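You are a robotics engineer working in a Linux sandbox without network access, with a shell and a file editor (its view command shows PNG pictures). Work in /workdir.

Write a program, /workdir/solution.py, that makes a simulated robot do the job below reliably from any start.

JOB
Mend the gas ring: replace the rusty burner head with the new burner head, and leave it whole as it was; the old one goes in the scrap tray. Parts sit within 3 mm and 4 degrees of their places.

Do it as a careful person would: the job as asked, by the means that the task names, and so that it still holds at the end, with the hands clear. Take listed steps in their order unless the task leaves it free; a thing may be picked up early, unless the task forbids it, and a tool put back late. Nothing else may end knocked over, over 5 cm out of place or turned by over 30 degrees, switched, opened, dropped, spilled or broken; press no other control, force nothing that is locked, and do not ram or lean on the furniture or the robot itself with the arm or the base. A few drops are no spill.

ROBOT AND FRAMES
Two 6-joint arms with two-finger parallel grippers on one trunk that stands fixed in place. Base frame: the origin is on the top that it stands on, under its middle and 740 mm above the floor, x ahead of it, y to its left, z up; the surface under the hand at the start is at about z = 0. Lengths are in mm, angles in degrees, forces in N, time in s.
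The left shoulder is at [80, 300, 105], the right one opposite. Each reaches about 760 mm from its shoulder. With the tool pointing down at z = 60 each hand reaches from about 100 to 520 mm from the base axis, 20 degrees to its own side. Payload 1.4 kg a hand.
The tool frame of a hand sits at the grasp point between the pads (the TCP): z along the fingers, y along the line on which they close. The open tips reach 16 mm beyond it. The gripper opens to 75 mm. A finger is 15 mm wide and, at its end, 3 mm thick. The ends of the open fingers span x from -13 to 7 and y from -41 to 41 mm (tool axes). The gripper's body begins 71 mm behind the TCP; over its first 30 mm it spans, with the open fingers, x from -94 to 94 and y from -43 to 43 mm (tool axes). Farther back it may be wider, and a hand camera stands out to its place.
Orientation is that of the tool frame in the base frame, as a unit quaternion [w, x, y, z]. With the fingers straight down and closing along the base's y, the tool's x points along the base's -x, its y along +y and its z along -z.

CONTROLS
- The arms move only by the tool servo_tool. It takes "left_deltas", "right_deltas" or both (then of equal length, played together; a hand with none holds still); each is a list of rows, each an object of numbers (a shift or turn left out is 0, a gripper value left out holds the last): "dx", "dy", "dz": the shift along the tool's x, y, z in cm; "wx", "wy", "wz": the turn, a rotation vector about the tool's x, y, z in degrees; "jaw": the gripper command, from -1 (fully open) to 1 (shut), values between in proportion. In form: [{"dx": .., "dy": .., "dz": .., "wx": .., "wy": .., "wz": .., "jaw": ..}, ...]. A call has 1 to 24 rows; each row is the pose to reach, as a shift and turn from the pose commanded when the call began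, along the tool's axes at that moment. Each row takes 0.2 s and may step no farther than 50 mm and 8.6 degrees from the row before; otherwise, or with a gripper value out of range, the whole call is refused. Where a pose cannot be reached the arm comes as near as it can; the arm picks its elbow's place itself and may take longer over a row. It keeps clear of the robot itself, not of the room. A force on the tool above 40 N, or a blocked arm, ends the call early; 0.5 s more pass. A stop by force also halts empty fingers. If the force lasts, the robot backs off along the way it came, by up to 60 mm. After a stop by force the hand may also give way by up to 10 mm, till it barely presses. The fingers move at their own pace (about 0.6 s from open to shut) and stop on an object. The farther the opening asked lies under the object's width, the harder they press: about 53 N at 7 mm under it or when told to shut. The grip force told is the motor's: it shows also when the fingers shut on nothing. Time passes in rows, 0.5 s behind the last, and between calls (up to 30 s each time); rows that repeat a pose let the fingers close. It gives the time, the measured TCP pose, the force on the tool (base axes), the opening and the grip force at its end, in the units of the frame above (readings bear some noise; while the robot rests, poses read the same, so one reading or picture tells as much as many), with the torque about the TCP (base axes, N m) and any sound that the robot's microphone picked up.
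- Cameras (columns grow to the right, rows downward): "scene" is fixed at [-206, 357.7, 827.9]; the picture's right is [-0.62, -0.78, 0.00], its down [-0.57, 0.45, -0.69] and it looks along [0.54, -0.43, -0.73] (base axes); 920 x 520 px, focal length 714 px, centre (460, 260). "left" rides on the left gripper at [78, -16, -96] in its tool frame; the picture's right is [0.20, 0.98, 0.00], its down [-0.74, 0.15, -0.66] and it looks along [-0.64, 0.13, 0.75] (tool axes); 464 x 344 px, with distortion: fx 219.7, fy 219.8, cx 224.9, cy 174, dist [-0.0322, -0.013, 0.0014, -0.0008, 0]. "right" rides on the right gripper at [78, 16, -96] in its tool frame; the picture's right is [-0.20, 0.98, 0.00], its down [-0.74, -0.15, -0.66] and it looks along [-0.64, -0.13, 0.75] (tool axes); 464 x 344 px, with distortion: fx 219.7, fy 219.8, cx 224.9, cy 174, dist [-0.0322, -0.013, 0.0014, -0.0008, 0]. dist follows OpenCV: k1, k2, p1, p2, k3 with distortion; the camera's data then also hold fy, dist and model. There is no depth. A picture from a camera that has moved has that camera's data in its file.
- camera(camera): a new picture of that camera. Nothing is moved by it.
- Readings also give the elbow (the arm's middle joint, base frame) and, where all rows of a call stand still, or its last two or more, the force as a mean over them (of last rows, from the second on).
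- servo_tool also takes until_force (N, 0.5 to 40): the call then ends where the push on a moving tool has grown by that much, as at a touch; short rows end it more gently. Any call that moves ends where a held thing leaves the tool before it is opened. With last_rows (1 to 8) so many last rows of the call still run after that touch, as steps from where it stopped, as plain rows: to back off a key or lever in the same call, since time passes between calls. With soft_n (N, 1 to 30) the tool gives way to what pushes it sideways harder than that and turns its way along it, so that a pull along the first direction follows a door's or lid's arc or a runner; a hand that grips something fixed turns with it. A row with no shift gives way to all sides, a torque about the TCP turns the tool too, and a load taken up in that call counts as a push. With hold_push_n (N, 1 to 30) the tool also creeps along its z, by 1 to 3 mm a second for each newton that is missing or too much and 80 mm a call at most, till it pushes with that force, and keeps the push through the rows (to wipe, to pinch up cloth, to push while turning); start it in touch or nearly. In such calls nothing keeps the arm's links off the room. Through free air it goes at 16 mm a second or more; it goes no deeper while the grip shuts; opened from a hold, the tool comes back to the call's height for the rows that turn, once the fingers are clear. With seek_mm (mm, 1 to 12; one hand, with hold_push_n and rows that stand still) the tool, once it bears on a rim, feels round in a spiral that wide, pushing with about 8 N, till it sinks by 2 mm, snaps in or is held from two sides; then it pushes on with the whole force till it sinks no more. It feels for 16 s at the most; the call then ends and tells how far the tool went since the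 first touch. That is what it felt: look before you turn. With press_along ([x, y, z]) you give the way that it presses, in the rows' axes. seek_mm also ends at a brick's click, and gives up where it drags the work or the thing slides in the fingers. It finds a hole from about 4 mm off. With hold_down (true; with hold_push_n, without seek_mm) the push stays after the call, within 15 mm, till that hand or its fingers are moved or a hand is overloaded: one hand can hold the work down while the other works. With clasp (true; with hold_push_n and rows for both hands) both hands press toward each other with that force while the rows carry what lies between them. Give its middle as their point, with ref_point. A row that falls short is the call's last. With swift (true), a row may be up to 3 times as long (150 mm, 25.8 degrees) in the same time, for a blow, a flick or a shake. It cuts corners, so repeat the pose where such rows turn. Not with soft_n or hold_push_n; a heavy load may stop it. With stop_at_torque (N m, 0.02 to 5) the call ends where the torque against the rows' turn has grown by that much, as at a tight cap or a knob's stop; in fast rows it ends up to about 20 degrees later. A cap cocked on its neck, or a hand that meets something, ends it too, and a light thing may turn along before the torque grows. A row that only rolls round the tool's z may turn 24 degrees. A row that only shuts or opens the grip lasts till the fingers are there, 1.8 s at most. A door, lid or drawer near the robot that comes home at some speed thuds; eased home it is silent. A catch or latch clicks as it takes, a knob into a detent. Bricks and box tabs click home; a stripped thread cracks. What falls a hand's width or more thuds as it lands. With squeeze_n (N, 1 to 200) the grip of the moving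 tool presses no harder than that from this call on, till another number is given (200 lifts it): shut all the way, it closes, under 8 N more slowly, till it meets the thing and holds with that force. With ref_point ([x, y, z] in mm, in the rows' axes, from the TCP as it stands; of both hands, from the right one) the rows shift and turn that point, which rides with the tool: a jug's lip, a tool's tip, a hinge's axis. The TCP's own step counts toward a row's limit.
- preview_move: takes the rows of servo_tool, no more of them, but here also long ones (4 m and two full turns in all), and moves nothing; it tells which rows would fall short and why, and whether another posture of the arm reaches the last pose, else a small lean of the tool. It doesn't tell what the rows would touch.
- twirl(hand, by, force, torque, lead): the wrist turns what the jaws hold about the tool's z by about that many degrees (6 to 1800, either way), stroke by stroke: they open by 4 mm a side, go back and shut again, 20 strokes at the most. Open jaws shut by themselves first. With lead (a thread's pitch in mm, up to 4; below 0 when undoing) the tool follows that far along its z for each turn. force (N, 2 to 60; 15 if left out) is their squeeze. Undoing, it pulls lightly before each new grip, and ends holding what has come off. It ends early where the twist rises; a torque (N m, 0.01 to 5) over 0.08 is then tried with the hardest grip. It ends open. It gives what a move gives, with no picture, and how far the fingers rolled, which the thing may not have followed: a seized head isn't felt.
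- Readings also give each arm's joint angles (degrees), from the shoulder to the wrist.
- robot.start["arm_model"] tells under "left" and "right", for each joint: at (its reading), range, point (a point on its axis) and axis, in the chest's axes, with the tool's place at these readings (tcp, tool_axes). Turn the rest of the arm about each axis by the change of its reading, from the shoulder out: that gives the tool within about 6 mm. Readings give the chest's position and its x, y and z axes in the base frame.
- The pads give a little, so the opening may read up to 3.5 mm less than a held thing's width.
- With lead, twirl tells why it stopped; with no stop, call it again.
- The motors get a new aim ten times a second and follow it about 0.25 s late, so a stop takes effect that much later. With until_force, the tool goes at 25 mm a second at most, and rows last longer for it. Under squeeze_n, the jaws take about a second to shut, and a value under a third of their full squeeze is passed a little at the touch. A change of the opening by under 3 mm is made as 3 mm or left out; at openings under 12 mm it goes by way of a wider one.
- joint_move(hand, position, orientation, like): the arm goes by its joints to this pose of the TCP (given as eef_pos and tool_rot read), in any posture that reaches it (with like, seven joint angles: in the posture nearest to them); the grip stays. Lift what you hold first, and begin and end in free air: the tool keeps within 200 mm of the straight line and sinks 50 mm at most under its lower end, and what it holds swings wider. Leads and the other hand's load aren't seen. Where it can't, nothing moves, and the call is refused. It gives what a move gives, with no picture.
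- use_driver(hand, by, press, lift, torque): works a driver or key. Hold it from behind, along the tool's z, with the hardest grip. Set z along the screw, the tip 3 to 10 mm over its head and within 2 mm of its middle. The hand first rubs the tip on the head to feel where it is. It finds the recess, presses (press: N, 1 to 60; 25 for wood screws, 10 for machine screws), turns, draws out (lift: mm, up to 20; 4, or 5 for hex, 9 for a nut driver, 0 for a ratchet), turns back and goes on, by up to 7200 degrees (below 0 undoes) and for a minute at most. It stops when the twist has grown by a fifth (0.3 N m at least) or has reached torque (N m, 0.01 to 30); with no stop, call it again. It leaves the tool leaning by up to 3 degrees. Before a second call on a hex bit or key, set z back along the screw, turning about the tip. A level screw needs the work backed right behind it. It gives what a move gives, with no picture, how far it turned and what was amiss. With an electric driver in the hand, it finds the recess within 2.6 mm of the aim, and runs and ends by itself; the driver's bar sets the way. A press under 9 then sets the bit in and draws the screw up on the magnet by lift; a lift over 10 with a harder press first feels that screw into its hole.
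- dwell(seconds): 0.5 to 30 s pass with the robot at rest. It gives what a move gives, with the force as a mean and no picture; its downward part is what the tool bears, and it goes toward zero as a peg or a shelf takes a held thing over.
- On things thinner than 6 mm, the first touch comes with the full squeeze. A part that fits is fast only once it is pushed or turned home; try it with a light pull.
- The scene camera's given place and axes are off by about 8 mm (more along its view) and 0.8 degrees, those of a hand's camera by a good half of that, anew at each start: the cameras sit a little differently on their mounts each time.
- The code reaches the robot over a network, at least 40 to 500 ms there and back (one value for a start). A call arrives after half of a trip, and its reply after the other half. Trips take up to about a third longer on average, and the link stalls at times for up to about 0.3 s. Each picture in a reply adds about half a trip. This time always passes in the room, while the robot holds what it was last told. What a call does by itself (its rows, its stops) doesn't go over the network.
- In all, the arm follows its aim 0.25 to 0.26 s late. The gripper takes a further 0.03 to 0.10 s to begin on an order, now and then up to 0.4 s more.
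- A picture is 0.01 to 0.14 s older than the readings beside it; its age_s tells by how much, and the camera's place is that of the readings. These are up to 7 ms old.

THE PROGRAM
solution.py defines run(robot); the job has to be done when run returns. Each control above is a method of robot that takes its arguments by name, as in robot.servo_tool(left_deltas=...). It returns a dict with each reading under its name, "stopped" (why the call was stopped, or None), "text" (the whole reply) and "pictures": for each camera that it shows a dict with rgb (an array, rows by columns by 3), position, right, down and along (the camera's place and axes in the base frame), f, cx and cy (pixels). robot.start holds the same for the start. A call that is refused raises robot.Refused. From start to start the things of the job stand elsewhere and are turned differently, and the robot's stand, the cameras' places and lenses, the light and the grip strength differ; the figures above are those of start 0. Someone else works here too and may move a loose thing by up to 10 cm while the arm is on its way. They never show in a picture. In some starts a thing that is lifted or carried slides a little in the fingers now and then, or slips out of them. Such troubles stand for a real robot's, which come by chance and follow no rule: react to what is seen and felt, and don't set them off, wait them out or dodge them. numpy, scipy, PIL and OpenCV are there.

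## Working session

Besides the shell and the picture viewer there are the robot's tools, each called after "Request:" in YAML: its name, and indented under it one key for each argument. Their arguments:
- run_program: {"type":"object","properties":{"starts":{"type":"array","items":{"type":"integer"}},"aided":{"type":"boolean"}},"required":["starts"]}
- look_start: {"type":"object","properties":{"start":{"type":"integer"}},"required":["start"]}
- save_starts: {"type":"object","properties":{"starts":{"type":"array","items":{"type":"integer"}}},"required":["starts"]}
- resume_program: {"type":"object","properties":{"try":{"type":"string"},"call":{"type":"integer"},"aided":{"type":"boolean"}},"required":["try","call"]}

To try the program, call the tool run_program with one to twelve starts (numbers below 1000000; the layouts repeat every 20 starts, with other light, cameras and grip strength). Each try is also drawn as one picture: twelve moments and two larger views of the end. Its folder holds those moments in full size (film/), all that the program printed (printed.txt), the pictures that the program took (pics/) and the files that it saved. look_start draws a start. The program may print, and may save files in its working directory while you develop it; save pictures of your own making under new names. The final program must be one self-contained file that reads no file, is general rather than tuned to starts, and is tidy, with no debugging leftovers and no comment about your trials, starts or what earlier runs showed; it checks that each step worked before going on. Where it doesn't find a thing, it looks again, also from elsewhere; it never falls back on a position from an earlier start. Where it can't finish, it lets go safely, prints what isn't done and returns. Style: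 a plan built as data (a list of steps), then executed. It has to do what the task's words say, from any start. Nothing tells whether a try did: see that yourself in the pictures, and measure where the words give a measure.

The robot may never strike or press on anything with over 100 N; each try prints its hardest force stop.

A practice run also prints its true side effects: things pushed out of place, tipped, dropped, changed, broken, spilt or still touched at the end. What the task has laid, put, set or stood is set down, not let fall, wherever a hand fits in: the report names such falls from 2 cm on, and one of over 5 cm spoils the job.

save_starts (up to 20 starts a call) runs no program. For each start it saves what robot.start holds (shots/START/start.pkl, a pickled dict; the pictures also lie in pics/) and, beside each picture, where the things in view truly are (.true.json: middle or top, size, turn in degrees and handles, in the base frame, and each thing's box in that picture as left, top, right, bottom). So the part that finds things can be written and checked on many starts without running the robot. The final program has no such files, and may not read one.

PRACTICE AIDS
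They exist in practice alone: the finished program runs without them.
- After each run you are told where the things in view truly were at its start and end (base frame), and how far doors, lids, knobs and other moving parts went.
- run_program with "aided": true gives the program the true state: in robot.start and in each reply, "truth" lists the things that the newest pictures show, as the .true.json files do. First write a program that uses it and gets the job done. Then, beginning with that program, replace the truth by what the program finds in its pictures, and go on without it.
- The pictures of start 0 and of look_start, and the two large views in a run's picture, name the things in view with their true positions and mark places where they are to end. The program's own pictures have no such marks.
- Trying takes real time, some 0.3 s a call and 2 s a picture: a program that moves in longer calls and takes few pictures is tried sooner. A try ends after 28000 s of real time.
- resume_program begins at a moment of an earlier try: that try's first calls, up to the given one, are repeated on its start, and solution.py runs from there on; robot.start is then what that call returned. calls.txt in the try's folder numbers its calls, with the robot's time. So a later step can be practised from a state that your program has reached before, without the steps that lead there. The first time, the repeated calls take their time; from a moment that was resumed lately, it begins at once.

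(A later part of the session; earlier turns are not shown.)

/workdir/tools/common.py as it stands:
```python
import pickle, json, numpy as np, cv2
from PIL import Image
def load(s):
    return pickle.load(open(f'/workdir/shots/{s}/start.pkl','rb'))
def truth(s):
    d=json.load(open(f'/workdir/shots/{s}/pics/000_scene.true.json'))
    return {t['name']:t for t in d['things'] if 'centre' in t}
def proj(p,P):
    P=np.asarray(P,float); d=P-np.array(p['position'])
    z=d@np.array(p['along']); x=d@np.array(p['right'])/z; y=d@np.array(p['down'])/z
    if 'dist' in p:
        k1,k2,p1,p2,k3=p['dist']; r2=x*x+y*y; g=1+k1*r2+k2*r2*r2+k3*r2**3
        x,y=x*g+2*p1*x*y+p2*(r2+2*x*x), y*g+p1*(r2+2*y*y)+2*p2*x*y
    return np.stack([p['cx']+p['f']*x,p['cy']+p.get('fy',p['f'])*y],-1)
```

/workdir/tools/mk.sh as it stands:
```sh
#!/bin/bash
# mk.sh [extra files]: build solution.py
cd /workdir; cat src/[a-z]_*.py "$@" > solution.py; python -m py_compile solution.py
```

```bash
cd /workdir && cat src/h_sight.py
```

```text
# ---------------------------------------------------------------- getting about and seeing

FOUND = 0.45    # score of a fit from which a thing counts as seen where it is expected
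SURE = 0.6      # and from which it does anywhere


class Lookout:
    """The robot as it moves over the bench and looks at what is there."""

    def __init__(self, robot):
        self.robot, self.readings = robot, dict(robot.start)
        self.arms = [Arm(robot, side, self.readings) for side in ("left", "right")]
        self.bench = Bench([arm.base for arm in self.arms])

    # -- getting about

    def bulk(self, arm):
        """Points round the hand and its load, in the tool's frame."""
        points = hand_points(arm.read("finger_gap"))
        return np.vstack([points, apply(arm.held, arm.load.hull)]) if arm.load else points

    def passable(self, arm, pose):
        """A pose, moved off the arm's own foot and raised till the hand is over everything."""
        bulk = self.bulk(arm)
        nearest = np.linalg.norm((apply(pose, bulk) - arm.base)[:, :2], axis=1).min()
        pose = shifted(pose, toward(arm.bearing(pose[:3, 3])) * max(0, FOOT - nearest))
        return shifted(pose, UP * self.bench.lift(apply(pose, bulk), [arm.load]))

    def go(self, arm, goal):
        """Take the hand over everything to a pose, or to as near above it as is safe."""
        start = arm.pose()
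        first, last = (wrap(hand_angles(pose) - [arm.bearing(pose[:3, 3]), 0, 0]) for pose in (start, goal))
        inner = min(240, apart(start[:3, 3], arm.base), apart(goal[:3, 3], arm.base))
        path = []
        for share in np.linspace(0, 1, int(max(apart(start[:3, 3], goal[:3, 3]) / 18, np.linalg.norm(last - first) / 5)) + 2):
            point = start[:3, 3] + share * (goal[:3, 3] - start[:3, 3])
            bearing = arm.bearing(point)
            point += toward(bearing) * max(0, inner - apart(point, arm.base))
            path.append(self.passable(arm, frame([*point[:2], 0], hand_down(*first + share * (last - first) + [bearing, 0, 0]))))
        heights = np.array([pose[2, 3] for pose in path])
        heights = np.maximum(heights, np.maximum(np.r_[heights[1:], 0], np.r_[0, heights[:-1]]))
        heights[0], heights[-1] = max(heights[0], min(start[2, 3], heights.max())), max(heights[-1], goal[2, 3])
        heights = np.minimum(np.maximum.accumulate(heights), np.maximum.accumulate(heights[::-1])[::-1])
        steps = np.arange(len(path))
        heights = (heights - 14 * np.abs(steps[:, None] - steps)).max(1)
        path = [arm.within_reach(frame([*pose[:2, 3], height], pose[:3, :3])) for pose, height in zip(path, heights)]
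        for _ in range(3):
            if arm.pose()[2, 3] < path[0][2, 3] - 5:
                arm.move(path[0], pace=12)
        arm.move(*path[1:])

    def rest(self, arm, angle=20, reach=250):
        """Take a hand up and out of the way."""
        bearing = angle * np.sign(arm.base[1])
        goal = frame(arm.base + reach * toward(bearing) + 185 * UP, hand_down(bearing, 16))
        if apart(arm.pose()[:3, 3], goal[:3, 3]) > 30:
            self.go(arm, goal)

    def make_way(self, arm):
        for other in self.arms:
            if other is not arm:
                self.rest(other)

    def view(self, thing, points, height, arm=None):
        """Bring an open hand to where its camera has a free view of points on a thing; returns that arm."""
        centre, options = points.mean(0), []
        arm = arm or min(self.arms, key=lambda arm: apart(arm.base, centre))
        self.make_way(arm)
        if arm.read("finger_gap") < 65:
            arm.jaws(75)
        for askew, (lean, beyond, cost) in product((0, 45, -45, 85, -85), ((12, -25, 0), (0, 10, 0.6), (0, 45, 1.2))):
            yaw = arm.bearing(centre) + askew
            point = centre + beyond * toward(yaw) + height * UP
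            point -= toward(arm.bearing(point)) * max(0, apart(point, arm.base) - 480)
            goal = arm.within_reach(self.passable(arm, frame(point, hand_down(yaw, lean))))
            cost += abs(askew) / 70 + np.linalg.norm(goal[:3, 3] - point) / 50 + 20 * (arm.slack(goal) < 0)
            cost += 20 * (self.bench.clearance(apply(goal, self.bulk(arm)), []) < -2)
            options.append((cost - 8 * self.in_sight(arm, goal, thing, points).mean(), goal))
        self.go(arm, min(options, key=lambda option: option[0])[1])
        return arm

    # -- seeing

    def in_the_way(self, arm, skip, pose=None):
        """What may hide things from a hand's camera, as (shape, pose) in its frame."""
        pose = arm.pose() if pose is None else pose
        eye = inverse(pose @ arm.mount)
        others = [(thing.shape, eye @ thing.pose) for thing in self.bench.standing([arm.load, *skip])
                  if self.bench.distances([thing], pose[None, :3, 3])[0].min() < 200 and not thing.lost]
        if arm.load and arm.load not in skip:
            others.append((arm.load.shape, inverse(arm.mount) @ arm.held))
        return others + [arm.hand_in_view()]

    def in_sight(self, arm, pose, thing, points):
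        """Which points on a thing a hand's camera would see well with the hand at this pose."""
        points = apply(inverse(pose @ arm.mount), points)
        seen = (points[:, 2] > 20) & (np.linalg.norm(points, axis=1) < 380) & arm.lens.contains(arm.lens.project(points), 8)
        seen[seen] = ~hidden_by(self.in_the_way(arm, self.bench.members(thing), pose), points[seen])
        return seen

    def survey(self, things):
        """Find standing things anywhere on the table, with the arms in one posture after another."""
        scores = dict.fromkeys(things, 0.3)
        for posture in (None, (20, 250), (-25, 260), (-50, 230), (0, 330)):
            for arm in self.arms if posture else ():
                self.rest(arm, *posture)
            for arm in (None, *self.arms) if posture else (None,):
                picture = arm.snap() if arm else Picture(self.robot.camera(camera="scene")["pictures"]["scene"])
                for thing in things:
                    if scores[thing] < SURE:
                        scores[thing] = self.find_anywhere(thing, picture, arm, scores[thing])
                if min(scores.values()) >= SURE:
                    return
        for thing in things:
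            if scores[thing] <= 0.3:
                raise Failure(f"the {thing.name} was not found")

    def find_anywhere(self, thing, picture, arm, to_beat):
        """Look for a standing thing all over the table; returns the best score that it has had."""
        camera, shape, board = arm.camera() if arm else picture.told, self.bench.shape_of(thing), thing is self.bench.leaflet
        others = [(other.shape, inverse(camera) @ other.pose) for other in self.bench.standing(self.bench.members(thing))]
        places = grid(np.arange(400, 701, 120) if board else np.arange(110, 601, 120), np.arange(-480, 481, 120))
        fit = seek(picture, camera, shape, thing.period, places, 60, [10, 10, 4, 1.5, 1.5, 6 if thing.period else 0.01],
                   others + [arm.hand_in_view()] if arm else others, np.arange(-114, -65, 6) if board else None)
        if fit.score <= to_beat or fit.count < max(45, len(shape.edges) / 10):
            return to_beat
        pose = camera @ fit.pose
        self.bench.note(thing, upright([*pose[:2, 3], 0], heading(pose[:3, 0])), 45)
        return fit.score

    def fit_near(self, arm, picture, thing, pose, reach, spread):
        """The fit of a thing that should have about this pose; spread is (aside, up, tilt)."""
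        aside, up, tilt = spread
        return hunt(picture, self.bench.shape_of(thing), [inverse(arm.camera()) @ pose], reach,
                    [aside, aside, up, tilt, tilt, 4 if thing.period else 0.01], self.in_the_way(arm, self.bench.members(thing)))

    def recognise(self, arm, picture, thing):
        """Look for a thing round its last place; if it stands upright, correct the arm by it."""
        fit = self.fit_near(arm, picture, thing, thing.pose, 16, (8, 8, 6) if thing.fallen else (10, 6, 2.5))
        if (thing.doubt or fit.score < FOUND) and not thing.fallen:
            span = np.arange(-100, 101, 50)
            fit = seek(picture, arm.camera(), self.bench.shape_of(thing), thing.period, thing.pose[:3, 3] + grid(span, span), 26,
                       [10, 10, 6, 2.5, 2.5, 5 if thing.period else 0.01], self.in_the_way(arm, self.bench.members(thing)))
        if fit.score < FOUND or fit.count < 40:
            return False
        self.bench.note(thing, arm.camera() @ fit.pose if thing.fallen else arm.learn(fit, thing.pose[2, 3]))
        return True

    def measure_load(self, arm, picture):
        """See how the part sits in the fingers now."""
        part = arm.load
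        if not arm.has_load():
            raise Failure(f"the {part.name} has left the fingers")
        unmoved = refine(picture, part.shape, inverse(arm.mount) @ arm.held, [0.01] * 6, self.in_the_way(arm, [part]), (1.5,))
        fit = self.fit_near(arm, picture, part, arm.pose() @ arm.held, 9, (3, 2, min(part.radius / 12, 4)))
        if fit.score > max(FOUND, unmoved.score + 0.1):
            arm.held = arm.mount @ fit.pose

    def look_at(self, arm, thing):
        """Find a thing from where the hand is, else from farther off; returns how far it was off."""
        before, doubt, start = thing.pose, thing.doubt, arm.pose()
        ahead, aside = toward(arm.bearing(start[:3, 3])), toward(arm.bearing(start[:3, 3]) + 90)
        shifts = [] if thing in self.bench.parts else [50 * UP - 30 * ahead, *(70 * UP - 90 * ahead + 60 * aside * side for side in (1, -1))]
        for shift in (None, *shifts):
            if shift is not None:
                self.go(arm, shifted(start, shift))
            picture = arm.snap()
            if arm.load:
                self.measure_load(arm, picture)
            if self.recognise(arm, picture, thing):
                shift = thing.pose[:3, 3] - before[:3, 3]
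                if doubt > 30 and thing is self.bench.stove:
                    self.bench.shift_doubtful(shift)
                return float(np.linalg.norm(shift))
        if thing in self.bench.parts:
            self.bench.lose(thing, thing.pose)
        else:
            self.survey([thing])
        raise Failure(f"the {thing.name} was not where it had been")

    def is_bare(self, arm, picture, point, radius):
        """Whether the table shows no edges round a point."""
        span = np.arange(-radius, radius + 1, 2.0)
        points = grid(span, span)
        points = apply(inverse(arm.camera()), points[np.linalg.norm(points, axis=1) < radius] + [*point[:2], 0])
        pixels = np.round(picture.project(points)).astype(int)
        covered = cv2.dilate((picture.cover(self.in_the_way(arm, [])).min(0) < 400).astype(np.uint8), np.ones((17, 17), np.uint8))
        column, row = pixels[picture.contains(pixels)].T
        slopes = np.linalg.norm(picture.slopes(2)[row, column], axis=2)[covered[row, column] == 0]
        return np.sum((slopes > [0.17, 0.16, 0.06, 0.06, 0.06]).any(1)) < 12

    # -- finding what has fallen

    def either_way_up(self, arm, picture, part, fit):
        """A part's fit, or that of the part turned over if that is the better one."""
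        flipped = arm.camera() @ fit.pose @ frame(UP * (part.height + 2), turn([180, 0, 0]))
        return max(fit, self.fit_near(arm, picture, part, flipped, 6, (8, 8, 12)), key=lambda fit: fit.merit(FOUND))

    def spot(self, arm, picture, part, places):
        """The fit of a part that lies anyhow with its middle near one of these places; None if it is not there."""
        camera, others, coloured = arm.camera(), self.in_the_way(arm, [part]), picture.coloured(part.colour)
        weights = coloured * np.where(picture.cover(others).argmin(0) == 1, 0.3, 1)    # known dark things count less
        lying, fits = [part.lying(rotation) for rotation in part.attitudes()], []
        reach, spread = 8 + part.radius / 3, [8, 8, 8, 12, 12, 6 if part.period else 0.01]
        for place in places[patches(picture, weights, apply(inverse(camera), places), part.radius, 7)]:
            sight, floor = place - camera[:3, 3], place[2] - part.height / 2
            middles = [place + sight * (floor + part.middle(pose)[2] - place[2]) / min(sight[2], -20) for pose in lying]
            poses = [inverse(camera) @ shifted(pose, [*middle[:2], floor]) for pose, middle in zip(lying, middles)]
            fit = hunt(picture, part.shape, poses, reach, spread, others, 12)
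            fits.append(self.either_way_up(arm, picture, part, fit))
        for fit in sorted(fits, key=Fit.merit, reverse=True):
            pose = camera @ fit.pose
            if (fit.score > FOUND and fit.count >= 40 and fill(picture, part.shape, fit.pose, others, coloured) > 0.6
                    and self.bench.may_rest(part, part.middle(pose)[None], apply(pose, part.hull)[:, 2].min())[0]):
                return fit
        return None

    def search(self, part):
        """Look for a lost part, first where it is likeliest; what seems to be it is looked at again from close by."""
        places = self.bench.resting_places(part)
        chance = (np.linalg.norm((places - part.pose[:3, 3])[:, :2], axis=1) + 60) ** -3
        chance[np.min([np.linalg.norm(places - arm.base, axis=1) for arm in self.arms], 0) > 620] = 0
        for _ in range(16):
            likeliest = places[chance.argmax()]
            arm = self.view(part, likeliest + circle(part.radius, 12), 110)
            seen = self.in_sight(arm, arm.pose(), part, places)
            fit = self.spot(arm, arm.snap(), part, places[seen])
            if fit and self.confirm(part, arm.camera() @ fit.pose, places):
                return
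            chance[seen | (np.linalg.norm(places - likeliest, axis=1) < 40)] *= 0.02
        raise Failure(f"the {part.name} was not found")

    def confirm(self, part, pose, places):
        """Whether a part is near a pose; if so, it is noted as it lies."""
        middle, seat = part.middle(pose), self.bench.target(part, self.bench.stove)
        arm = self.view(part, apply(pose, part.hull), 25 + part.radius)
        picture = arm.snap()
        if apart(middle, seat[:3, 3]) < 170:
            self.recognise(arm, picture, self.bench.stove)
        fit = self.spot(arm, picture, part, places[np.linalg.norm((places - middle)[:, :2], axis=1) < 45])
        if apart(middle, seat[:3, 3]) < 25:
            seated = self.fit_near(arm, picture, part, self.bench.target(part, self.bench.stove), 8, (4, 2, 2))
            fit = seated if seated.score > FOUND and not (fit and 0.92 * fit.merit() > seated.merit()) else fit
        if fit:
            self.bench.judge(part, arm.camera() @ fit.pose)
        return bool(fit)
```

```bash
cd /workdir && cat src/i_job.py exp/dbg.py tools/simplan.py tools/lg.sh tools/ed.py
```

```text
# ---------------------------------------------------------------- handling the parts

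class Job(Lookout):
    def __init__(self, robot):
        super().__init__(robot)
        self.planner = Planner(self.bench, self.arms)

    @staticmethod
    def backed_off(part, tool, beyond):
        """A gripping pose, drawn back till the fingertips are that far clear of the part."""
        if part.fallen:
            return tool @ frame(-UP * (20 + beyond))
        return shifted(tool, UP * (part.height - part.tips.seated + beyond))

    def line_up(self, part, place):
        """Bring open fingers just over a part; returns the arm and the grip."""
        leg = self.planner.next_leg(part, place, self.arms)
        arm, seen_as = leg.arm, self.bench.stove if part in self.bench.stack else part

        def shows(pose):
            return seen_as is not part or self.in_sight(arm, pose, part, apply(part.pose, part.hull)).mean() > 0.55

        self.make_way(arm)
        arm.jaws(max(part.opening, 50))
        above = self.passable(arm, self.backed_off(part, part.pose @ leg.grip, 30))
        if shows(above):
            self.go(arm, above)
        else:
            self.view(part, apply(part.pose, part.hull), 25 + part.radius, arm)
        self.look_at(arm, seen_as)
        grip = self.planner.next_leg(part, place, [arm]).grip
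        arm.jaws(part.opening)
        for _ in range(4):
            hover = self.backed_off(part, part.pose @ grip, 8)
            miss = nudge_of(inverse(arm.pose()) @ hover)
            if apart(hover[:3, 3], arm.pose()[:3, 3]) > 12 or np.linalg.norm(miss[3:]) > 15:
                self.go(arm, hover)
            arm.settle(hover, 1.5)
            if (not shows(hover) or self.look_at(arm, seen_as) < 4) and apart(hover[:3, 3], arm.pose()[:3, 3]) < 6:
                return arm, grip
        raise Failure(f"the fingers could not be lined up with the {part.name}")

    def pick(self, part, place):
        """Take a part on its way to a place; returns the arm that has it."""
        arm, grip = self.line_up(part, place)
        part.taken = None if part.fallen else grip
        if self.bench.is_at(part, None):
            grip = shifted(grip, UP * (part.tips.standing - part.tips.seated))
        goal = part.pose @ grip
        self.bench.unseat(part)
        arm.load, arm.held = part, inverse(grip)
        arm.move(goal, pace=4)
        if arm.settle(goal, 1.0, 3) > 4.5 or abs(arm.jaws(0) - part.width) > 4:
            self.let_go(arm, lost=True)
            raise Failure(f"the fingers did not shut on the {part.name}")
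        arm.move(shifted(arm.pose(), self.way_out(part)), pace=4) if part.fallen else None
        arm.move(shifted(arm.pose(), UP * (part.entry + 10)), pace=6)
        self.measure_load(arm, arm.snap())
        return arm

    def way_out(self, part):
        """The shift that takes a fallen part from under the parts on the gas ring."""
        outward = (part.middle(part.pose) - self.bench.stove.pose[:3, 3]) * [1, 1, 0]
        points = apply(inverse(self.bench.stove.pose), apply(part.pose, part.hull))
        under = points[points[:, 2] < 85] if self.bench.stack and np.linalg.norm(outward) > 35 else points[:0]
        return unit(outward) * (42 - np.linalg.norm(under[:, :2], axis=1)).max(initial=0) + UP

    def aim(self, arm, leg):
        """Bring the part just above its target; returns the pose at which it will stand there."""
        part, place = arm.load, leg.place
        rise = UP * (part.entry + 8 if place is self.bench.stove else 14)
        self.go(arm, shifted(leg.target @ inverse(arm.held), UP * 35))
        if place is None:
            picture, middle = arm.snap(), part.middle(leg.target)
            self.measure_load(arm, picture)
            if not self.is_bare(arm, picture, middle, part.radius + 10):
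                self.bench.bar(frame(middle), part.radius)
                raise Failure(f"the place for the {part.name} is not bare")
            arm.settle(shifted(leg.target @ inverse(arm.held), rise), 2)
            return leg.target
        turned = inverse(self.bench.target(part, place)) @ leg.target
        for _ in range(6):
            if self.look_at(arm, place) > 25:
                leg = self.planner.onward(arm, place)
                if leg.place is not place:
                    break
                turned = inverse(self.bench.target(part, place)) @ leg.target
            target = self.bench.target(part, place) @ turned
            hover = shifted(target @ inverse(arm.held), rise)
            miss = nudge_of(inverse(shifted(target, rise)) @ arm.pose() @ arm.held)
            if np.abs(miss / [1.2, 1.2, 4, 2.5, 2.5, 1.5 if part.period else 10]).max() < 1:
                return target
            if np.hypot(*miss[:2]) > 12 or abs(miss[5]) > 15:
                self.go(arm, hover)
            arm.settle(hover)
        raise Failure(f"the {part.name} could not be lined up with the {place.name}")

    def lower(self, arm, target):
        """Ease the part down till it stands, and take the push off; returns how far above its target it is."""
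        start = arm.pose()
        goal = shifted(target @ inverse(arm.held), -UP)
        arm.move(goal, pace=4)
        asked = start[2, 3] - goal[2, 3]
        for _ in range(4):
            before, asked = arm.pose(), asked + 2
            arm.move(shifted(before, -2 * UP), pace=4)
            if before[2, 3] - arm.pose()[2, 3] < 0.7:
                break
        above = (arm.pose() @ arm.held)[2, 3] - target[2, 3]
        arm.move(shifted(arm.pose(), UP * (asked - start[2, 3] + arm.pose()[2, 3] - 1)), pace=4)
        return above

    def let_go(self, arm, lost=False):
        """Open the fingers, only a little at first so that they catch on nothing, and draw back."""
        part, arm.load = arm.load, None
        if lost:
            self.bench.lose(part, arm.pose() @ arm.held)
        else:
            arm.jaws(arm.read("finger_gap") + 6)
            arm.move(arm.pose() @ frame(-5 * UP), pace=5)
        arm.jaws(part.opening)
        arm.move(self.backed_off(part, arm.pose(), 15), pace=8)

    def put(self, leg):
        arm, part = leg.arm, leg.arm.load
        target = self.aim(arm, leg)
        # Fingertips that reach deeper than on the gas ring touch down there before the part does.
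        allowed = 3.5 + part.tips.seated - part.tips.standing if leg.place is self.bench.stove else 7
        if self.lower(arm, target) > allowed:
            arm.move(shifted(arm.pose(), UP * (part.entry + 8)), pace=6)
            if leg.place is None:
                self.bench.bar(frame(part.middle(target)), part.radius)
            raise Failure(f"the {part.name} did not go down to its place")
        if not arm.has_load():
            raise Failure(f"the {part.name} has left the fingers")
        self.bench.note(part, target)
        self.let_go(arm)
        self.check(arm, part, leg.place)

    def check(self, arm, part, place):
        """See that a part is as it was put, and on the gas ring that the others still are."""
        arm.jaws(70)
        picture, expected = arm.snap(), {part: part.pose}
        if place:
            self.recognise(arm, picture, place)
            expected = {other: self.bench.target(other, place) for other in [*self.bench.members(place)[1:], part]}
            self.bench.note(part, expected[part])
        for other, pose in expected.items():
            fit = self.fit_near(arm, picture, other, pose, 8, (4, 2, 6 if other.fallen and tilt_of(pose) > 45 else 2.5))
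            if other is part and fit.score > FOUND and (place or self.either_way_up(arm, picture, part, fit) is fit):
                self.bench.judge(part, arm.camera() @ fit.pose)
            elif other is part or fit.count > 60 and fit.score < 0.3:
                self.bench.lose(other, pose)

    def bring(self, part, place):
        """Bring a part to a thing or (None) to a free place on the table, in as many carries as it takes."""
        for _ in range(5):
            if self.bench.is_at(part, place):
                return
            self.put(self.planner.onward(self.pick(part, place), place))
            self.recover()
        raise Failure(f"the {part.name} keeps ending up wrong")

    def recover(self):
        """Set down what is still held, and find what is lost."""
        for arm in self.arms:
            if arm.has_load():
                self.put(self.planner.onward(arm, None))
            elif arm.load:
                self.let_go(arm, lost=True)
        for part in self.bench.parts:
            if part.lost:
                self.search(part)

    def prepare(self):
        for arm in self.arms:
            arm.calibrate(arm.lens)
        self.survey([thing for thing in self.bench.things.values() if thing not in self.bench.stack])
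        stove = self.bench.stove
        self.look_at(self.view(stove, stove.pose[:3, 3] + circle(40, 12, 100), 65), stove)

    def withdraw(self):
        """Set down what is still held, and take the hands away."""
        for arm in self.arms:
            for step in (lambda: arm.has_load() and self.put(self.planner.onward(arm, None)), lambda: self.rest(arm)):
                try:
                    step()
                except Failure as trouble:
                    print(f"While clearing the hands: {trouble}.")


# ---------------------------------------------------------------- the plan

WHOLE = ("new burner head", "flame ring", "burner cap", "pan support")    # the mended gas ring, from below
SCRAP = "rusty burner head"
PATIENCE = 6                                                              # tries for one and the same trouble


def make_plan(job):
    """The steps that are left, each as (part, place); None stands for a free place on the table."""
    bench = job.bench
    whole, scrap = [bench.things[name] for name in WHOLE], bench.things[SCRAP]
    right = len(list(takewhile(lambda pair: pair[0] is pair[1], zip(whole, bench.stack))))
    scrapped = bench.is_at(scrap, bench.tray)
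    fallen = [part for part in bench.parts if part.fallen and not (part is scrap and scrapped)]
    return ([(part, None) for part in fallen if job.planner.can_take(part)]
            + [(part, None) for part in reversed(bench.stack[right:]) if part is not scrap]
            + [(scrap, bench.tray)] * (not scrapped)
            + [(part, bench.stove) for part in whole[right:]])


def run(robot):
    job, troubles, plan = Job(robot), Counter(), None
    while plan != [] and max(troubles.values(), default=0) < PATIENCE:
        try:
            if plan is None:
                job.prepare()
            job.recover()
            plan = make_plan(job)
            for part, place in plan:
                job.bring(part, place)
                if make_plan(job) != plan[plan.index((part, place)) + 1:]:
                    raise Failure("the parts are not as planned")
        except Failure as trouble:
            print(f"Trouble: {trouble}.")
            troubles[str(trouble)] += 1
    job.withdraw()
    if plan != []:
        print("Not done:", "; ".join(f"{part.name} to the {place.name if place else 'table'}" for part, place in plan or []))


import pickle, traceback, time as _time
np.set_printoptions(precision=1,suppress=True,linewidth=220)
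INJECT=[0,0,()]; RNG=[None]
LOG=[]; OUT=open('log.txt','w'); REC=[None]
def say(*a): print(f'[{REC[0].n} t{REC[0].clock:.0f}]',*a,file=OUT,flush=True)
class Rec:
    def __init__(s,r): s.r=r; s.start=r.start; s.Refused=r.Refused; s.truth=r.start.get('truth'); s.n=0; s.clock=0; LOG.append(('start',dict(r.start)))
    def __getattr__(s,k):
        def f(**kw):
            cut=None
            for a in JOB[0].arms if JOB[0] and k=='servo_tool' and INJECT[1] else ():
                rows=kw.get(a.side+'_deltas')
                if rows and a.has_load() and 'jaw' not in rows[0] and (not INJECT[2] or a.load.name in INJECT[2]) and not a.load.fallen:
                    hit=np.flatnonzero(RNG[0].random(len(rows))<INJECT[0])
                    if len(hit) and len(rows)>4: cut=a; kw={a.side+'_deltas':rows[:hit[0]+1]}
            if cut:
                s.r.servo_tool(**kw); s.r.servo_tool(**{cut.side+'_deltas':[{'jaw':float(1-(cut.load.width+14)/37.6)}]*2}); s.n+=2
                kw={cut.side+'_deltas':[{'jaw':1.0}]*2}
            rep=getattr(s.r,k)(**kw); s.n+=1
            if cut: INJECT[1]-=1; rep=dict(rep); rep['stopped']='INJECTED drop'; print('injected',cut.load.name,(cut.pose()@cut.held)[:3,3].round())
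            s.truth0=0; s.truth=rep.get('truth',s.truth); s.clock=rep.get('clock',s.clock)
            extra=[x for x in rep if 'reach' in x or 'sound' in x or 'heard' in x]
            if rep.get('stopped') or extra: say('  !!',k,rep.get('stopped'),{x:rep[x] for x in extra})
            LOG.append((k,{**rep,'_args':kw})); return rep
        return f
def _truth(name):
    t=[t for t in (REC[0].truth or []) if t['name']==name and 'centre' in t]
    return f"truth {t[0]['centre']} yaw {t[0]['yaw']} tilt {t[0]['tilt']} z {t[0]['foot_top_z']}" if t else ''
def _fmt(x):
    if isinstance(x,(Thing,)): return x.name
    if isinstance(x,Arm): return x.side
    if isinstance(x,(Picture,)) or isinstance(x,np.ndarray) and x.ndim==2 and x.shape!=(4,4): return ''
    if isinstance(x,tuple): return ','.join(map(_fmt,x))
    if isinstance(x,Leg): return f'Leg({x.cost:.1f} {x.arm.side} lean {180-tilt_of(x.grip):.0f} -> {x.place.name if x.place else x.target[:2,3]} tilt {tilt_of(x.target):.0f})'
    if isinstance(x,Fit): return f'Fit({x.score:.2f} n{x.count})'
    if isinstance(x,np.ndarray) and x.shape==(4,4): return f'{x[:3,3]} yaw{heading(x[:3,0]):.1f} tilt{tilt_of(x):.1f}'
    if isinstance(x,(float,np.floating)): return f'{x:.2f}'
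    if isinstance(x,list): return ','.join(map(_fmt,x))
    return str(x)
def _wrap(cls,name,after=None):
    if not hasattr(cls,name): return
    fn=getattr(cls,name)
    def g(self,*a,**k):
        CTX.append(name)
        try: r=fn(self,*a,**k)
        except Failure as e:
            if not getattr(e,'said',0): e.said=1; say('FAILURE in',name,e)
            raise
        finally: CTX.pop()
        if name!='fit_near' or CTX[-1] in('check','confirm'): say(name,*map(_fmt,a),'=>',_fmt(r),after(self,*a) if after else ''); return r
    setattr(cls,name,g)
LAST=[None]; _hunt=hunt
def hunt(picture,shape,poses,reach,spread,others=(),keep=3):
    f=_hunt(picture,shape,poses,reach,spread,others,keep); LAST[0]=f
    if REC[0]: FITS.append((len(LOG)-1,_name(shape),f.pose,f.score,f.count,[(_name(o),p) for o,p in others],poses[0],spread,next((c for c in CTX[::-1] if c!='fit_near'),'')))
    return f
FITS=[]; CTX=[]; JOB=[None]
def _name(shape):
    for t in JOB[0].bench.things.values():
        if t.shape is shape: return t.name
    if len(shape.lathes)>=2: return ('stove',[(p.name) for p in JOB[0].bench.stack])
    return 'hand' if not len(shape.edges) else 'fingers'
_ji=Job.__init__
def _init(s,r): JOB[0]=s; _ji(s,r)
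Job.__init__=_init
def _st(a): return f"at {a.pose()[:3,3]} F{a.read('force')} gap {a.read('finger_gap')}"
_wrap(Job,'find_anywhere',lambda s,t,*a:_fmt(t.pose) if t.pose is not None else '')
_wrap(Job,'recognise',lambda s,a,p,t:f'{_fmt(LAST[0])} {_fmt(t.pose)} resid {nudge_of(inverse(t.pose)@a.camera()@LAST[0].pose)} {_truth(t.name if t is not s.bench.stove else "gas ring")}')
_wrap(Job,'measure_load',lambda s,a,p:f'{_fmt(LAST[0])} {_fmt(a.pose()@a.held)} held {nudge_of(a.held)[:3]} gap {a.read("finger_gap")} {_truth(a.load.name)}')
_wrap(Job,'lower',lambda s,a,t:_st(a)); _wrap(Job,'go',lambda s,a,g:_st(a)); _wrap(Job,'is_bare'); _wrap(Job,'pick'); _wrap(Job,'put'); _wrap(Job,'bring')
_wrap(Planner,'next_leg'); _wrap(Planner,'onward'); _wrap(Arm,'calibrate',lambda s,p:_fmt(LAST[0])); _wrap(Arm,'jaws',lambda s,g:_st(s)); _wrap(Arm,'settle')
for _n in ('check','search','confirm','let_go','spot','fit_near','line_up'): _wrap(Job,_n)
_wrap(Bench,'judge',lambda s,p,x:f"{'FALLEN' if p.fallen else 'seated' if p in s.stack else 'standing'} miss {nudge_of(inverse(s.target(p,s.stove))@x) if p in s.stack else p.middle(x)} {_truth(p.name)}"); _wrap(Bench,'lose')
_run=run
def run(robot):
    REC[0]=Rec(robot); RNG[0]=np.random.default_rng(int(abs(robot.start['left_eef_pos'][0]*1000+robot.start['right_eef_pos'][2]*10)))
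    try: _run(REC[0])
    except Exception:
        say(traceback.format_exc()); print(traceback.format_exc()[-400:])
    finally: pickle.dump(LOG,open('log.pkl','wb')); pickle.dump(FITS,open('fits.pkl','wb'))
from eng import *
import time
from multiprocessing import Pool
cv2.setNumThreads(1)
class R: pass
def world(s):
    d=load(s%20); r=R(); r.start=d; rd=dict(d); arms=[Arm(r,h,rd) for h in('left','right')]
    b=Bench([a.base for a in arms]); t=truth(s%20)
    if s>=20:
        g=np.random.default_rng(s)
        while True:
            t={n:dict(truth(int(g.integers(20)))[n]) for n in ('pan support','gas ring','scrap tray','leaflet','new burner head')}
            for n in t: t[n]['centre']=np.array(t[n]['centre'])+g.normal(0,15,3); t[n]['yaw']+=g.normal(0,2)
            c=Bench([a.base for a in arms]); Q=lambda n,m=None:upright([*t[n]['centre'][:2],0],t[m or n]['yaw'])
            c.note(c.leaflet,Q('leaflet')@frame([0,-96,0]))
            if c.room(apply(Q('pan support','gas ring'),grid([-120,0,120],[-110,0,110])),[]).min()<20: continue
            c.note(c.stove,Q('pan support','gas ring'))
            if c.room(apply(Q('scrap tray'),grid([-65,0,65],[-65,0,65])),[]).min()<25: continue
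            c.note(c.tray,Q('scrap tray'))
            if c.room(Q('new burner head')[None,:3,3],[]).min()>62: break
    P=lambda n:upright([*t[n]['centre'][:2],0],t[n]['yaw'])
    b.note(b.stove,upright([*t['pan support']['centre'][:2],0],t['gas ring']['yaw'])); b.note(b.tray,P('scrap tray'),20); b.note(b.leaflet,P('leaflet')@frame([0,-96,0]),20); b.note(b.things['new burner head'],P('new burner head'),20)
    return b,arms
def one(s):
    b,arms=world(s); pl=Planner(b,arms); out=f'{s:2d}'; t0=time.time(); marks=[]
    for name,place in [('pan support',None),('burner cap',None),('flame ring',None),('rusty burner head',b.tray),('new burner head',b.stove),('flame ring',b.stove),('burner cap',b.stove),('pan support',b.stove)]:
        p=b.things[name]
        for k in range(3):
            try: leg=pl.next_leg(p,place,arms)
            except Failure as e: out+=' FAIL '+name; return out,marks,b
            lean=180-tilt_of(leg.grip); dy=[wrap(heading(-(x@leg.grip)[:3,0])-leg.arm.bearing(x[:3,3])) for x in (p.pose,leg.target)]
            out+=f' |{name[:3]} {leg.arm.side[0].upper()}{lean:.0f} {leg.cost:.1f} {dy[0]:.0f}/{dy[1]:.0f}'+(f' ({leg.target[0,3]:.0f},{leg.target[1,3]:.0f})' if leg.place is None else '')
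            if p in b.stack: b.stack.remove(p)
            if name.startswith('new') and k==0: marks.append((p.pose[:2,3],36,(90,90,255)))
            p.pose=None; b.note(p,leg.target); p.taken=leg.grip
            if leg.place is None: marks.append((leg.target[:2,3],p.radius,(0,0,0) if place is None else (255,0,0)))
            if leg.place is b.stove: b.stack.append(p)
            if leg.place is place: break
    return out+f' {time.time()-t0:.0f}s',marks,b
if __name__=='__main__':
    ims=[]
    lo,hi=map(int,sys.argv[1:3])
    for s,(r,marks,b) in enumerate(Pool(2).imap(one,range(lo,hi)),lo):
        if s>=20 and 'FAIL' not in r: continue
        print(r); G=grid(np.arange(700,-70,-4.),np.arange(650,-600,-4.))
        for t in b.things.values(): t.doubt=0
        im=np.where((b.room(G,[])<=0)[:,None],150,240).repeat(3,1).astype(np.uint8).reshape(193,-1,3).copy()
        for c,rad,col in marks: cv2.circle(im,(int((650-c[1])/4),int((700-c[0])/4)),rad//4,col,1)
        cv2.putText(im,str(s),(3,15),0,0.5,(0,0,0),1); im[:,0]=0; im[0]=0; ims.append(im)
    sheet(ims,5)
#!/bin/bash
# lg.sh run pattern before after [max]
grep -m ${5:-1} -B$3 -A$4 -E "$2" /workdir/runs/$1/log.txt | sed -E 's/ => None//; s/; the commanded pose is now the measured one//; s/ +/ /g; s/\.0([],])/\1/g; s/burner //g; s/\(the readings are from after the stop\)//' | cut -c1-${W:-215}
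def sub(f,a,b,c=1):
    f='/workdir/'+f; s=open(f).read(); assert a in s,(f,a); open(f,'w').write(s.replace(a,b,c))
def between(f,a,b,new):
    """replace from the start of a up to the start of b (None: end)"""
    f='/workdir/'+f; s=open(f).read(); i=s.index(a); j=len(s) if b is None else s.index(b,i+1); open(f,'w').write(s[:i]+new+s[j:])
```

View /workdir/start0/pics/000_scene.png

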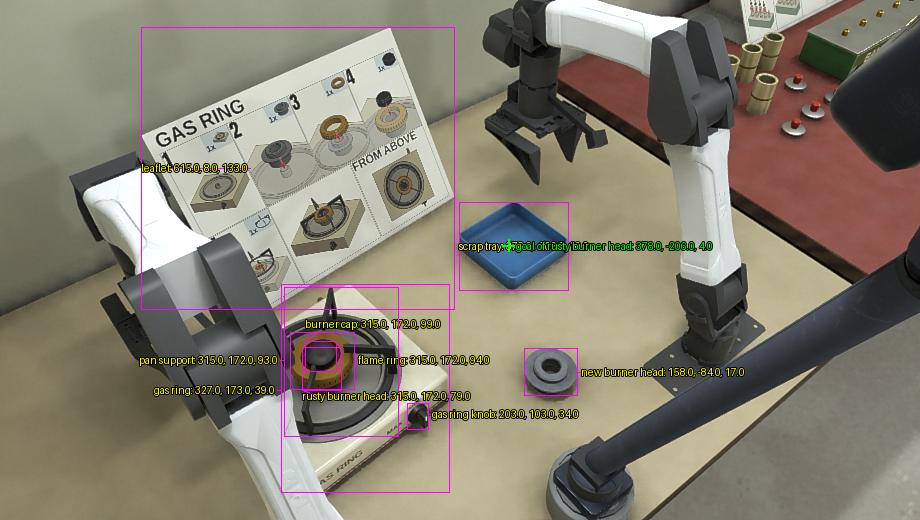

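```bash
cd /workdir && export OMP_NUM_THREADS=1 OPENBLAS_NUM_THREADS=1 && sed -i 's#,rad//4,#,int(rad//4),#' tools/simplan.py && cat tools/eng.py && time python tools/simplan.py 0 20
```

```text
import sys,glob,pickle,json
sys.path.insert(0,'/workdir/tools')
from PIL import Image
for _f in sorted(glob.glob('/workdir/src/*.py')): exec(compile(open(_f).read(),_f,'exec'))
from common import load,truth
def draw(pic,items,sc=2,gam=0.65,crop=None):
    im=cv2.resize((255*(pic.rgb/255.)**gam).astype(np.uint8),None,fx=sc,fy=sc,interpolation=cv2.INTER_CUBIC)
    for shape,pose,others in items:
        e=visible_edges(pic,shape,pose,others)
        if not len(e): continue
        px,n=edge_pixels(pic,e,pose); o,c=find_steps(pic,e,px,n,1.5)
        for u,oo,cc in zip(px,o,c):
            col=(0,255,0) if cc>0.4 and abs(oo)<0.8 else (255,0,0)
            x,y=np.round((u+0.5)*sc-0.5).astype(int); im[max(y,0):y+1+(sc>2),max(x,0):x+1+(sc>1)]=col
    if crop is not None: im=im[crop[1]*sc:crop[3]*sc,crop[0]*sc:crop[2]*sc]
    return im
def sheet(ims,cols,out='/tmp/a.png'):
    h=max(i.shape[0] for i in ims); w=max(i.shape[1] for i in ims)
    W=Image.new('RGB',(w*cols,h*((len(ims)+cols-1)//cols)))
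    for i,im in enumerate(ims): W.paste(Image.fromarray(im),((i%cols)*w,(i//cols)*h))
    W.save(out)
def toolpose(r,h):
    q=r[h+'_tool_rot']; return frame(r[h+'_eef_pos'],Rotation.from_quat([q[1],q[2],q[3],q[0]]).as_matrix())
def shots(run,tag=None):
    """(hand, Picture, reading dict, tag)"""
    last={}; out=[]
    for t,r in pickle.load(open(f'/workdir/runs/{run}/log.pkl','rb')):
        last={**last,**r}
        for h,p in r.get('pictures',{}).items():
            if tag is None or t==tag: out.append((h,Picture(p),last,t))
    return out
def bundle(build,dims,views,free,rounds=(5,4,3,2,2,1.5),dsig=3.0,verbose=True):
    """views: list of dict(pic,key,pose[dict key->pose shared],args,others). build(dims,*args)->Shape."""
    dims=dict(dims); d0=dict(dims); poses={v['key']:v['pose'] for v in views}; keys=list(poses); spread={v['key']:np.array(v.get('spread',[30]*3+[10]*3),float) for v in views}; p0=dict(poses)
    for w in rounds:
        n=len(free)+6*len(keys); H=np.zeros((n,n)); g=np.zeros(n); cache={}; sc=[]
        for v in views:
            a=v.get('args',())
            if a not in cache: cache[a]=(build(dims,*a),[build({**dims,k:dims[k]+0.02},*a) for k in free])
            sh,alt=cache[a]; pic=v['pic']; pose=poses[v['key']]; pre=v.get('pre',np.eye(4))
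            e=visible_edges(pic,sh,pre@pose,v.get('others',())); K=lambda x:x['point'].tobytes()+x['faces'].tobytes()+x['outline'].tobytes(); tab={K(x):i for i,x in enumerate(sh.edges)}; idx=[tab[K(x)] for x in e]
            px,nr=edge_pixels(pic,e,pre@pose); o,c=find_steps(pic,e,px,nr,w); wt=c/(1+(o/(0.5*w))**2)**2
            J=[np.sum((pic.project(apply(pre@pose,s.edges['point'][idx]))-px)*nr,1)/0.02 for s in alt]+[np.sum((pic.project(apply(pre@pose@nudge(0.01*x),e['point']))-px)*nr,1)/0.01 for x in np.eye(6)]
            J=np.array(J).T; k=len(free)+6*keys.index(v['key']); ii=np.r_[np.arange(len(free)),k+np.arange(6)].astype(int)
            H[np.ix_(ii,ii)]+=J.T@(J*wt[:,None]); g[ii]+=J.T@(wt*o); sc.append((c*np.exp(-0.5*(o/0.7)**2)).mean())
        for i,k in enumerate(free): H[i,i]+=1/dsig**2; g[i]-=(dims[k]-d0[k])/dsig**2
        for j,k in enumerate(keys):
            ii=len(free)+6*j+np.arange(6); H[ii,ii]+=1/spread[k]**2; g[ii]-=nudge_of(inverse(p0[k])@poses[k])/spread[k]**2
        x=np.linalg.solve(H,g)
        for i,k in enumerate(free): dims[k]+=x[i]
        for j,k in enumerate(keys): poses[k]=poses[k]@nudge(x[len(free)+6*j:][:6])
    C=np.sqrt(np.diag(np.linalg.inv(H)))
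    if verbose: print('score %.2f min %.2f'%(np.mean(sc),np.min(sc)),' '.join('%s=%.2f(%.2f)'%(k,dims[k],C[i]) for i,k in enumerate(free)))
    return dims,poses
def runs(pat):
    for d in sorted(glob.glob(f'/workdir/runs/{pat}')):
        L=pickle.load(open(d+'/log.pkl','rb')); F=pickle.load(open(d+'/fits.pkl','rb'))
        yield d.split('/')[-1],L,F
def mounts(F):
    f=[x for x in F if x[1]=='fingers']; return {'left':inverse(f[1][2] if len(f)>2 else f[0][2]),'right':inverse(f[-1][2])}
SH={'pan support':make_support(),'gas ring':make_stove(),'flame ring':make_ring(),'burner cap':make_cap(),'scrap tray':make_tray(),'leaflet':make_leaflet(),'new burner head':make_head(GREY),'rusty burner head':make_head(RUST)}
def views(pat,names,ctx=('measure_load','recognise','check')):
    out=[]
    for run,L,F in runs(pat):
        seen={}
        for x in F:
            if x[1] in names and x[-1] in ctx: seen[x[0],x[1]]=x
        for x in seen.values():
            rep=L[x[0]][1]; h=list(rep['pictures'])[0]
            gap=next(r[h+'_finger_gap'] for _,r in L[x[0]::-1] if h+'_finger_gap' in r)
            oth=[(make_hand(gap) if n=='hand' else SH[n],p) for n,p in x[5]]
            out.append(dict(pic=Picture(rep['pictures'][h]),key=(run,x[0],x[1]),pose=x[2],others=oth,name=x[1],ctx=x[-1],score=x[3],prior=x[6],spread0=x[7],count=x[4]))
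    return out
 0 |pan L8 2.1 -13/-3 (340,431) |bur L8 1.7 0/-0 (484,335) |fla L8 4.4 -4/-43 (532,443) |rus L8 1.9 0/-0 (292,-37) |rus R8 0.3 20/0 |new L8 0.0 0/0 |fla L8 1.2 -43/-4 |bur L8 0.0 -0/0 |pan L8 0.3 -3/-13 7s
 1 |pan L8 2.2 26/-5 (364,371) |bur R16 3.5 0/-0 (376,-133) |fla L8 3.9 -5/-7 (196,467) |rus R16 0.7 0/0 |new R16 0.7 -0/0 |fla L8 1.0 -8/-6 |bur R16 1.6 0/1 |pan L8 0.9 -5/26 5s
 2 |pan L8 1.9 -23/-4 (364,383) |bur L16 3.9 0/-60 (220,455) |fla L8 5.2 2/42 (544,419) |rus R24 2.4 0/-1 |new R24 2.4 0/-0 |fla L8 1.6 43/3 |bur L16 1.7 -60/0 |pan L8 0.7 -4/-23 7s
 3 |pan L8 1.9 -29/-5 (376,323) |bur L8 2.5 0/-20 (244,455) |fla L8 3.7 -2/-22 (508,455) |rus R16 1.3 -0/40 |new R16 0.7 -0/-0 |fla L8 0.4 -20/1 |bur L8 0.6 -20/0 |pan L8 0.8 -5/-29 5s
 4 |pan L8 3.2 -13/-2 (268,443) |bur L8 2.4 0/20 (424,407) |fla L8 4.2 -4/0 (376,-1) |rus L8 1.0 0/-0 (172,-1) |rus R8 0.0 -0/-0 |new L8 1.4 40/-0 |fla L8 0.0 -3/-7 |bur L8 0.9 20/0 |pan L8 0.4 -2/-13 7s
 5 |pan L8 1.9 -28/-5 (388,347) |bur L8 2.4 0/20 (232,431) |fla R16 4.9 16/16 (256,-445) |rus R16 0.8 0/-0 |new R16 0.8 -0/-0 |fla R16 2.2 13/13 |bur L8 0.3 20/0 |pan L8 0.8 -5/-28 6s
 6 |pan L8 1.5 -14/-4 (364,395) |bur L16 3.8 0/-40 (208,467) |fla L8 4.7 3/23 (532,395) |rus R24 2.4 0/-0 |new L8 0.0 -0/0 |fla L8 0.6 23/3 |bur L16 1.4 -39/1 |pan L8 0.3 -4/-14 5s
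 7 |pan L8 2.4 -42/-4 (376,395) |bur L8 2.9 0/-0 (448,251) |fla L8 3.7 -0/-67 (196,467) |rus R24 2.4 -0/-1 |new L16 0.7 0/-0 |fla L8 1.1 -52/15 |bur L8 1.4 0/0 |pan L8 1.2 -4/-42 5s
 8 |pan L8 2.9 -35/8 (316,335) |bur R16 1.8 0/-0 (352,-229) |fla R8 2.1 -19/0 (340,-349) |rus R16 0.7 0/-0 |new R8 1.2 60/-0 |fla R8 0.5 -0/-19 |bur R8 0.6 0/1 |pan L8 1.3 8/-35 4s
 9 |pan L8 1.6 -16/-5 (364,347) |bur L8 3.2 0/-20 (232,455) |fla L8 4.1 3/42 (544,323) |rus R16 0.7 0/-0 |new R16 1.0 20/-0 |fla L8 0.7 42/3 |bur L8 1.3 -20/0 |pan L8 0.5 -5/-16 5s
10 |pan L8 1.7 -10/-4 (376,371) |bur L16 3.7 0/-60 (232,455) |fla L8 5.1 3/2 (532,335) |rus R24 2.4 0/0 |new L8 0.1 -0/-0 |fla L8 0.9 2/3 |bur L16 1.7 -60/0 |pan L8 0.6 -4/-10 6s
11 |pan L8 2.2 -35/6 (388,371) |bur L8 3.3 -0/-40 (208,467) |fla R16 4.4 -20/-3 (424,-145) |rus R16 1.0 0/0 |new L8 0.3 20/-0 |fla R16 2.4 -3/-20 |bur L8 0.8 -40/-0 |pan L8 1.0 6/-35 6s
12 |pan L8 3.9 40/-6 (400,443) |bur L16 2.5 1/-20 (232,455) |fla L8 4.6 1/-15 (220,23) |rus L8 2.5 0/-0 (124,-61) |rus R8 0.7 -0/40 |new L8 0.0 0/0 |fla L8 0.3 -2/14 |bur L16 1.0 -19/2 |pan L8 1.3 -6/40 7s
13 |pan L8 1.4 6/-4 (352,395) |bur L8 3.0 0/-0 (460,275) |fla L8 4.4 -5/-68 (184,479) |rus R24 2.4 0/-0 |new L16 0.7 0/-0 |fla L8 1.1 -58/6 |bur L8 0.9 0/0 |pan L8 0.2 -4/6 5s
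14 |pan L8 1.8 18/-4 (328,395) |bur L8 2.7 0/-0 (484,443) |fla R16 4.7 18/13 (304,-445) |rus R16 1.0 0/-0 |new R16 3.0 80/-0 |fla R16 2.4 13/18 |bur L8 0.1 -0/0 |pan L8 0.5 -4/18 6s
15 |pan L8 7.8 74/1 (304,-1) |bur L8 1.8 0/-40 (388,455) |fla L8 2.6 -5/-7 (232,467) |rus L8 4.4 0/-0 (184,-121) |rus R8 0.3 -0/-20 |new L8 1.4 20/0 |fla L8 0.9 -7/-5 |bur L8 0.7 -40/0 |pan L8 2.8 1/74 7s
16 |pan L8 2.3 37/-4 (340,407) |bur L8 1.9 0/-0 (412,263) |fla R16 4.2 -18/0 (316,-301) |rus R16 0.8 0/-0 |new R16 0.8 -0/-0 |fla R16 2.3 0/-18 |bur L8 0.7 -0/0 |pan L8 1.0 -4/37 6s
17 |pan L8 2.0 -29/-4 (352,383) |bur L8 3.3 0/-0 (436,251) |fla L8 4.2 -2/-68 (196,467) |rus R16 2.0 0/-0 |new L8 0.0 -0/0 |fla L8 1.2 -68/-2 |bur L8 1.8 -0/0 |pan L8 0.8 -4/-29 5s
18 |pan L8 1.4 -7/-7 (352,263) |bur L8 2.2 0/20 (340,431) |fla L8 2.3 -4/-8 (232,455) |rus R8 0.1 0/-0 |new R8 0.1 0/0 |fla L8 0.1 -8/-4 |bur L8 0.5 20/0 |pan L8 0.3 -7/-7 4s
19 |pan L8 2.0 -23/-3 (400,419) |bur L8 2.7 0/-60 (232,455) |fla L8 6.2 -3/-69 (160,491) |rus R24 3.0 0/-1 |new L8 0.0 0/-0 |fla L8 1.2 -69/-3 |bur L8 1.0 -60/0 |pan L8 0.7 -3/-23 6s
real	0m58.698s
user	1m52.608s
sys	0m0.270s
```

```bash
cd /workdir && tools/mk.sh exp/dbg.py && echo ok
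```

```text
ok
```

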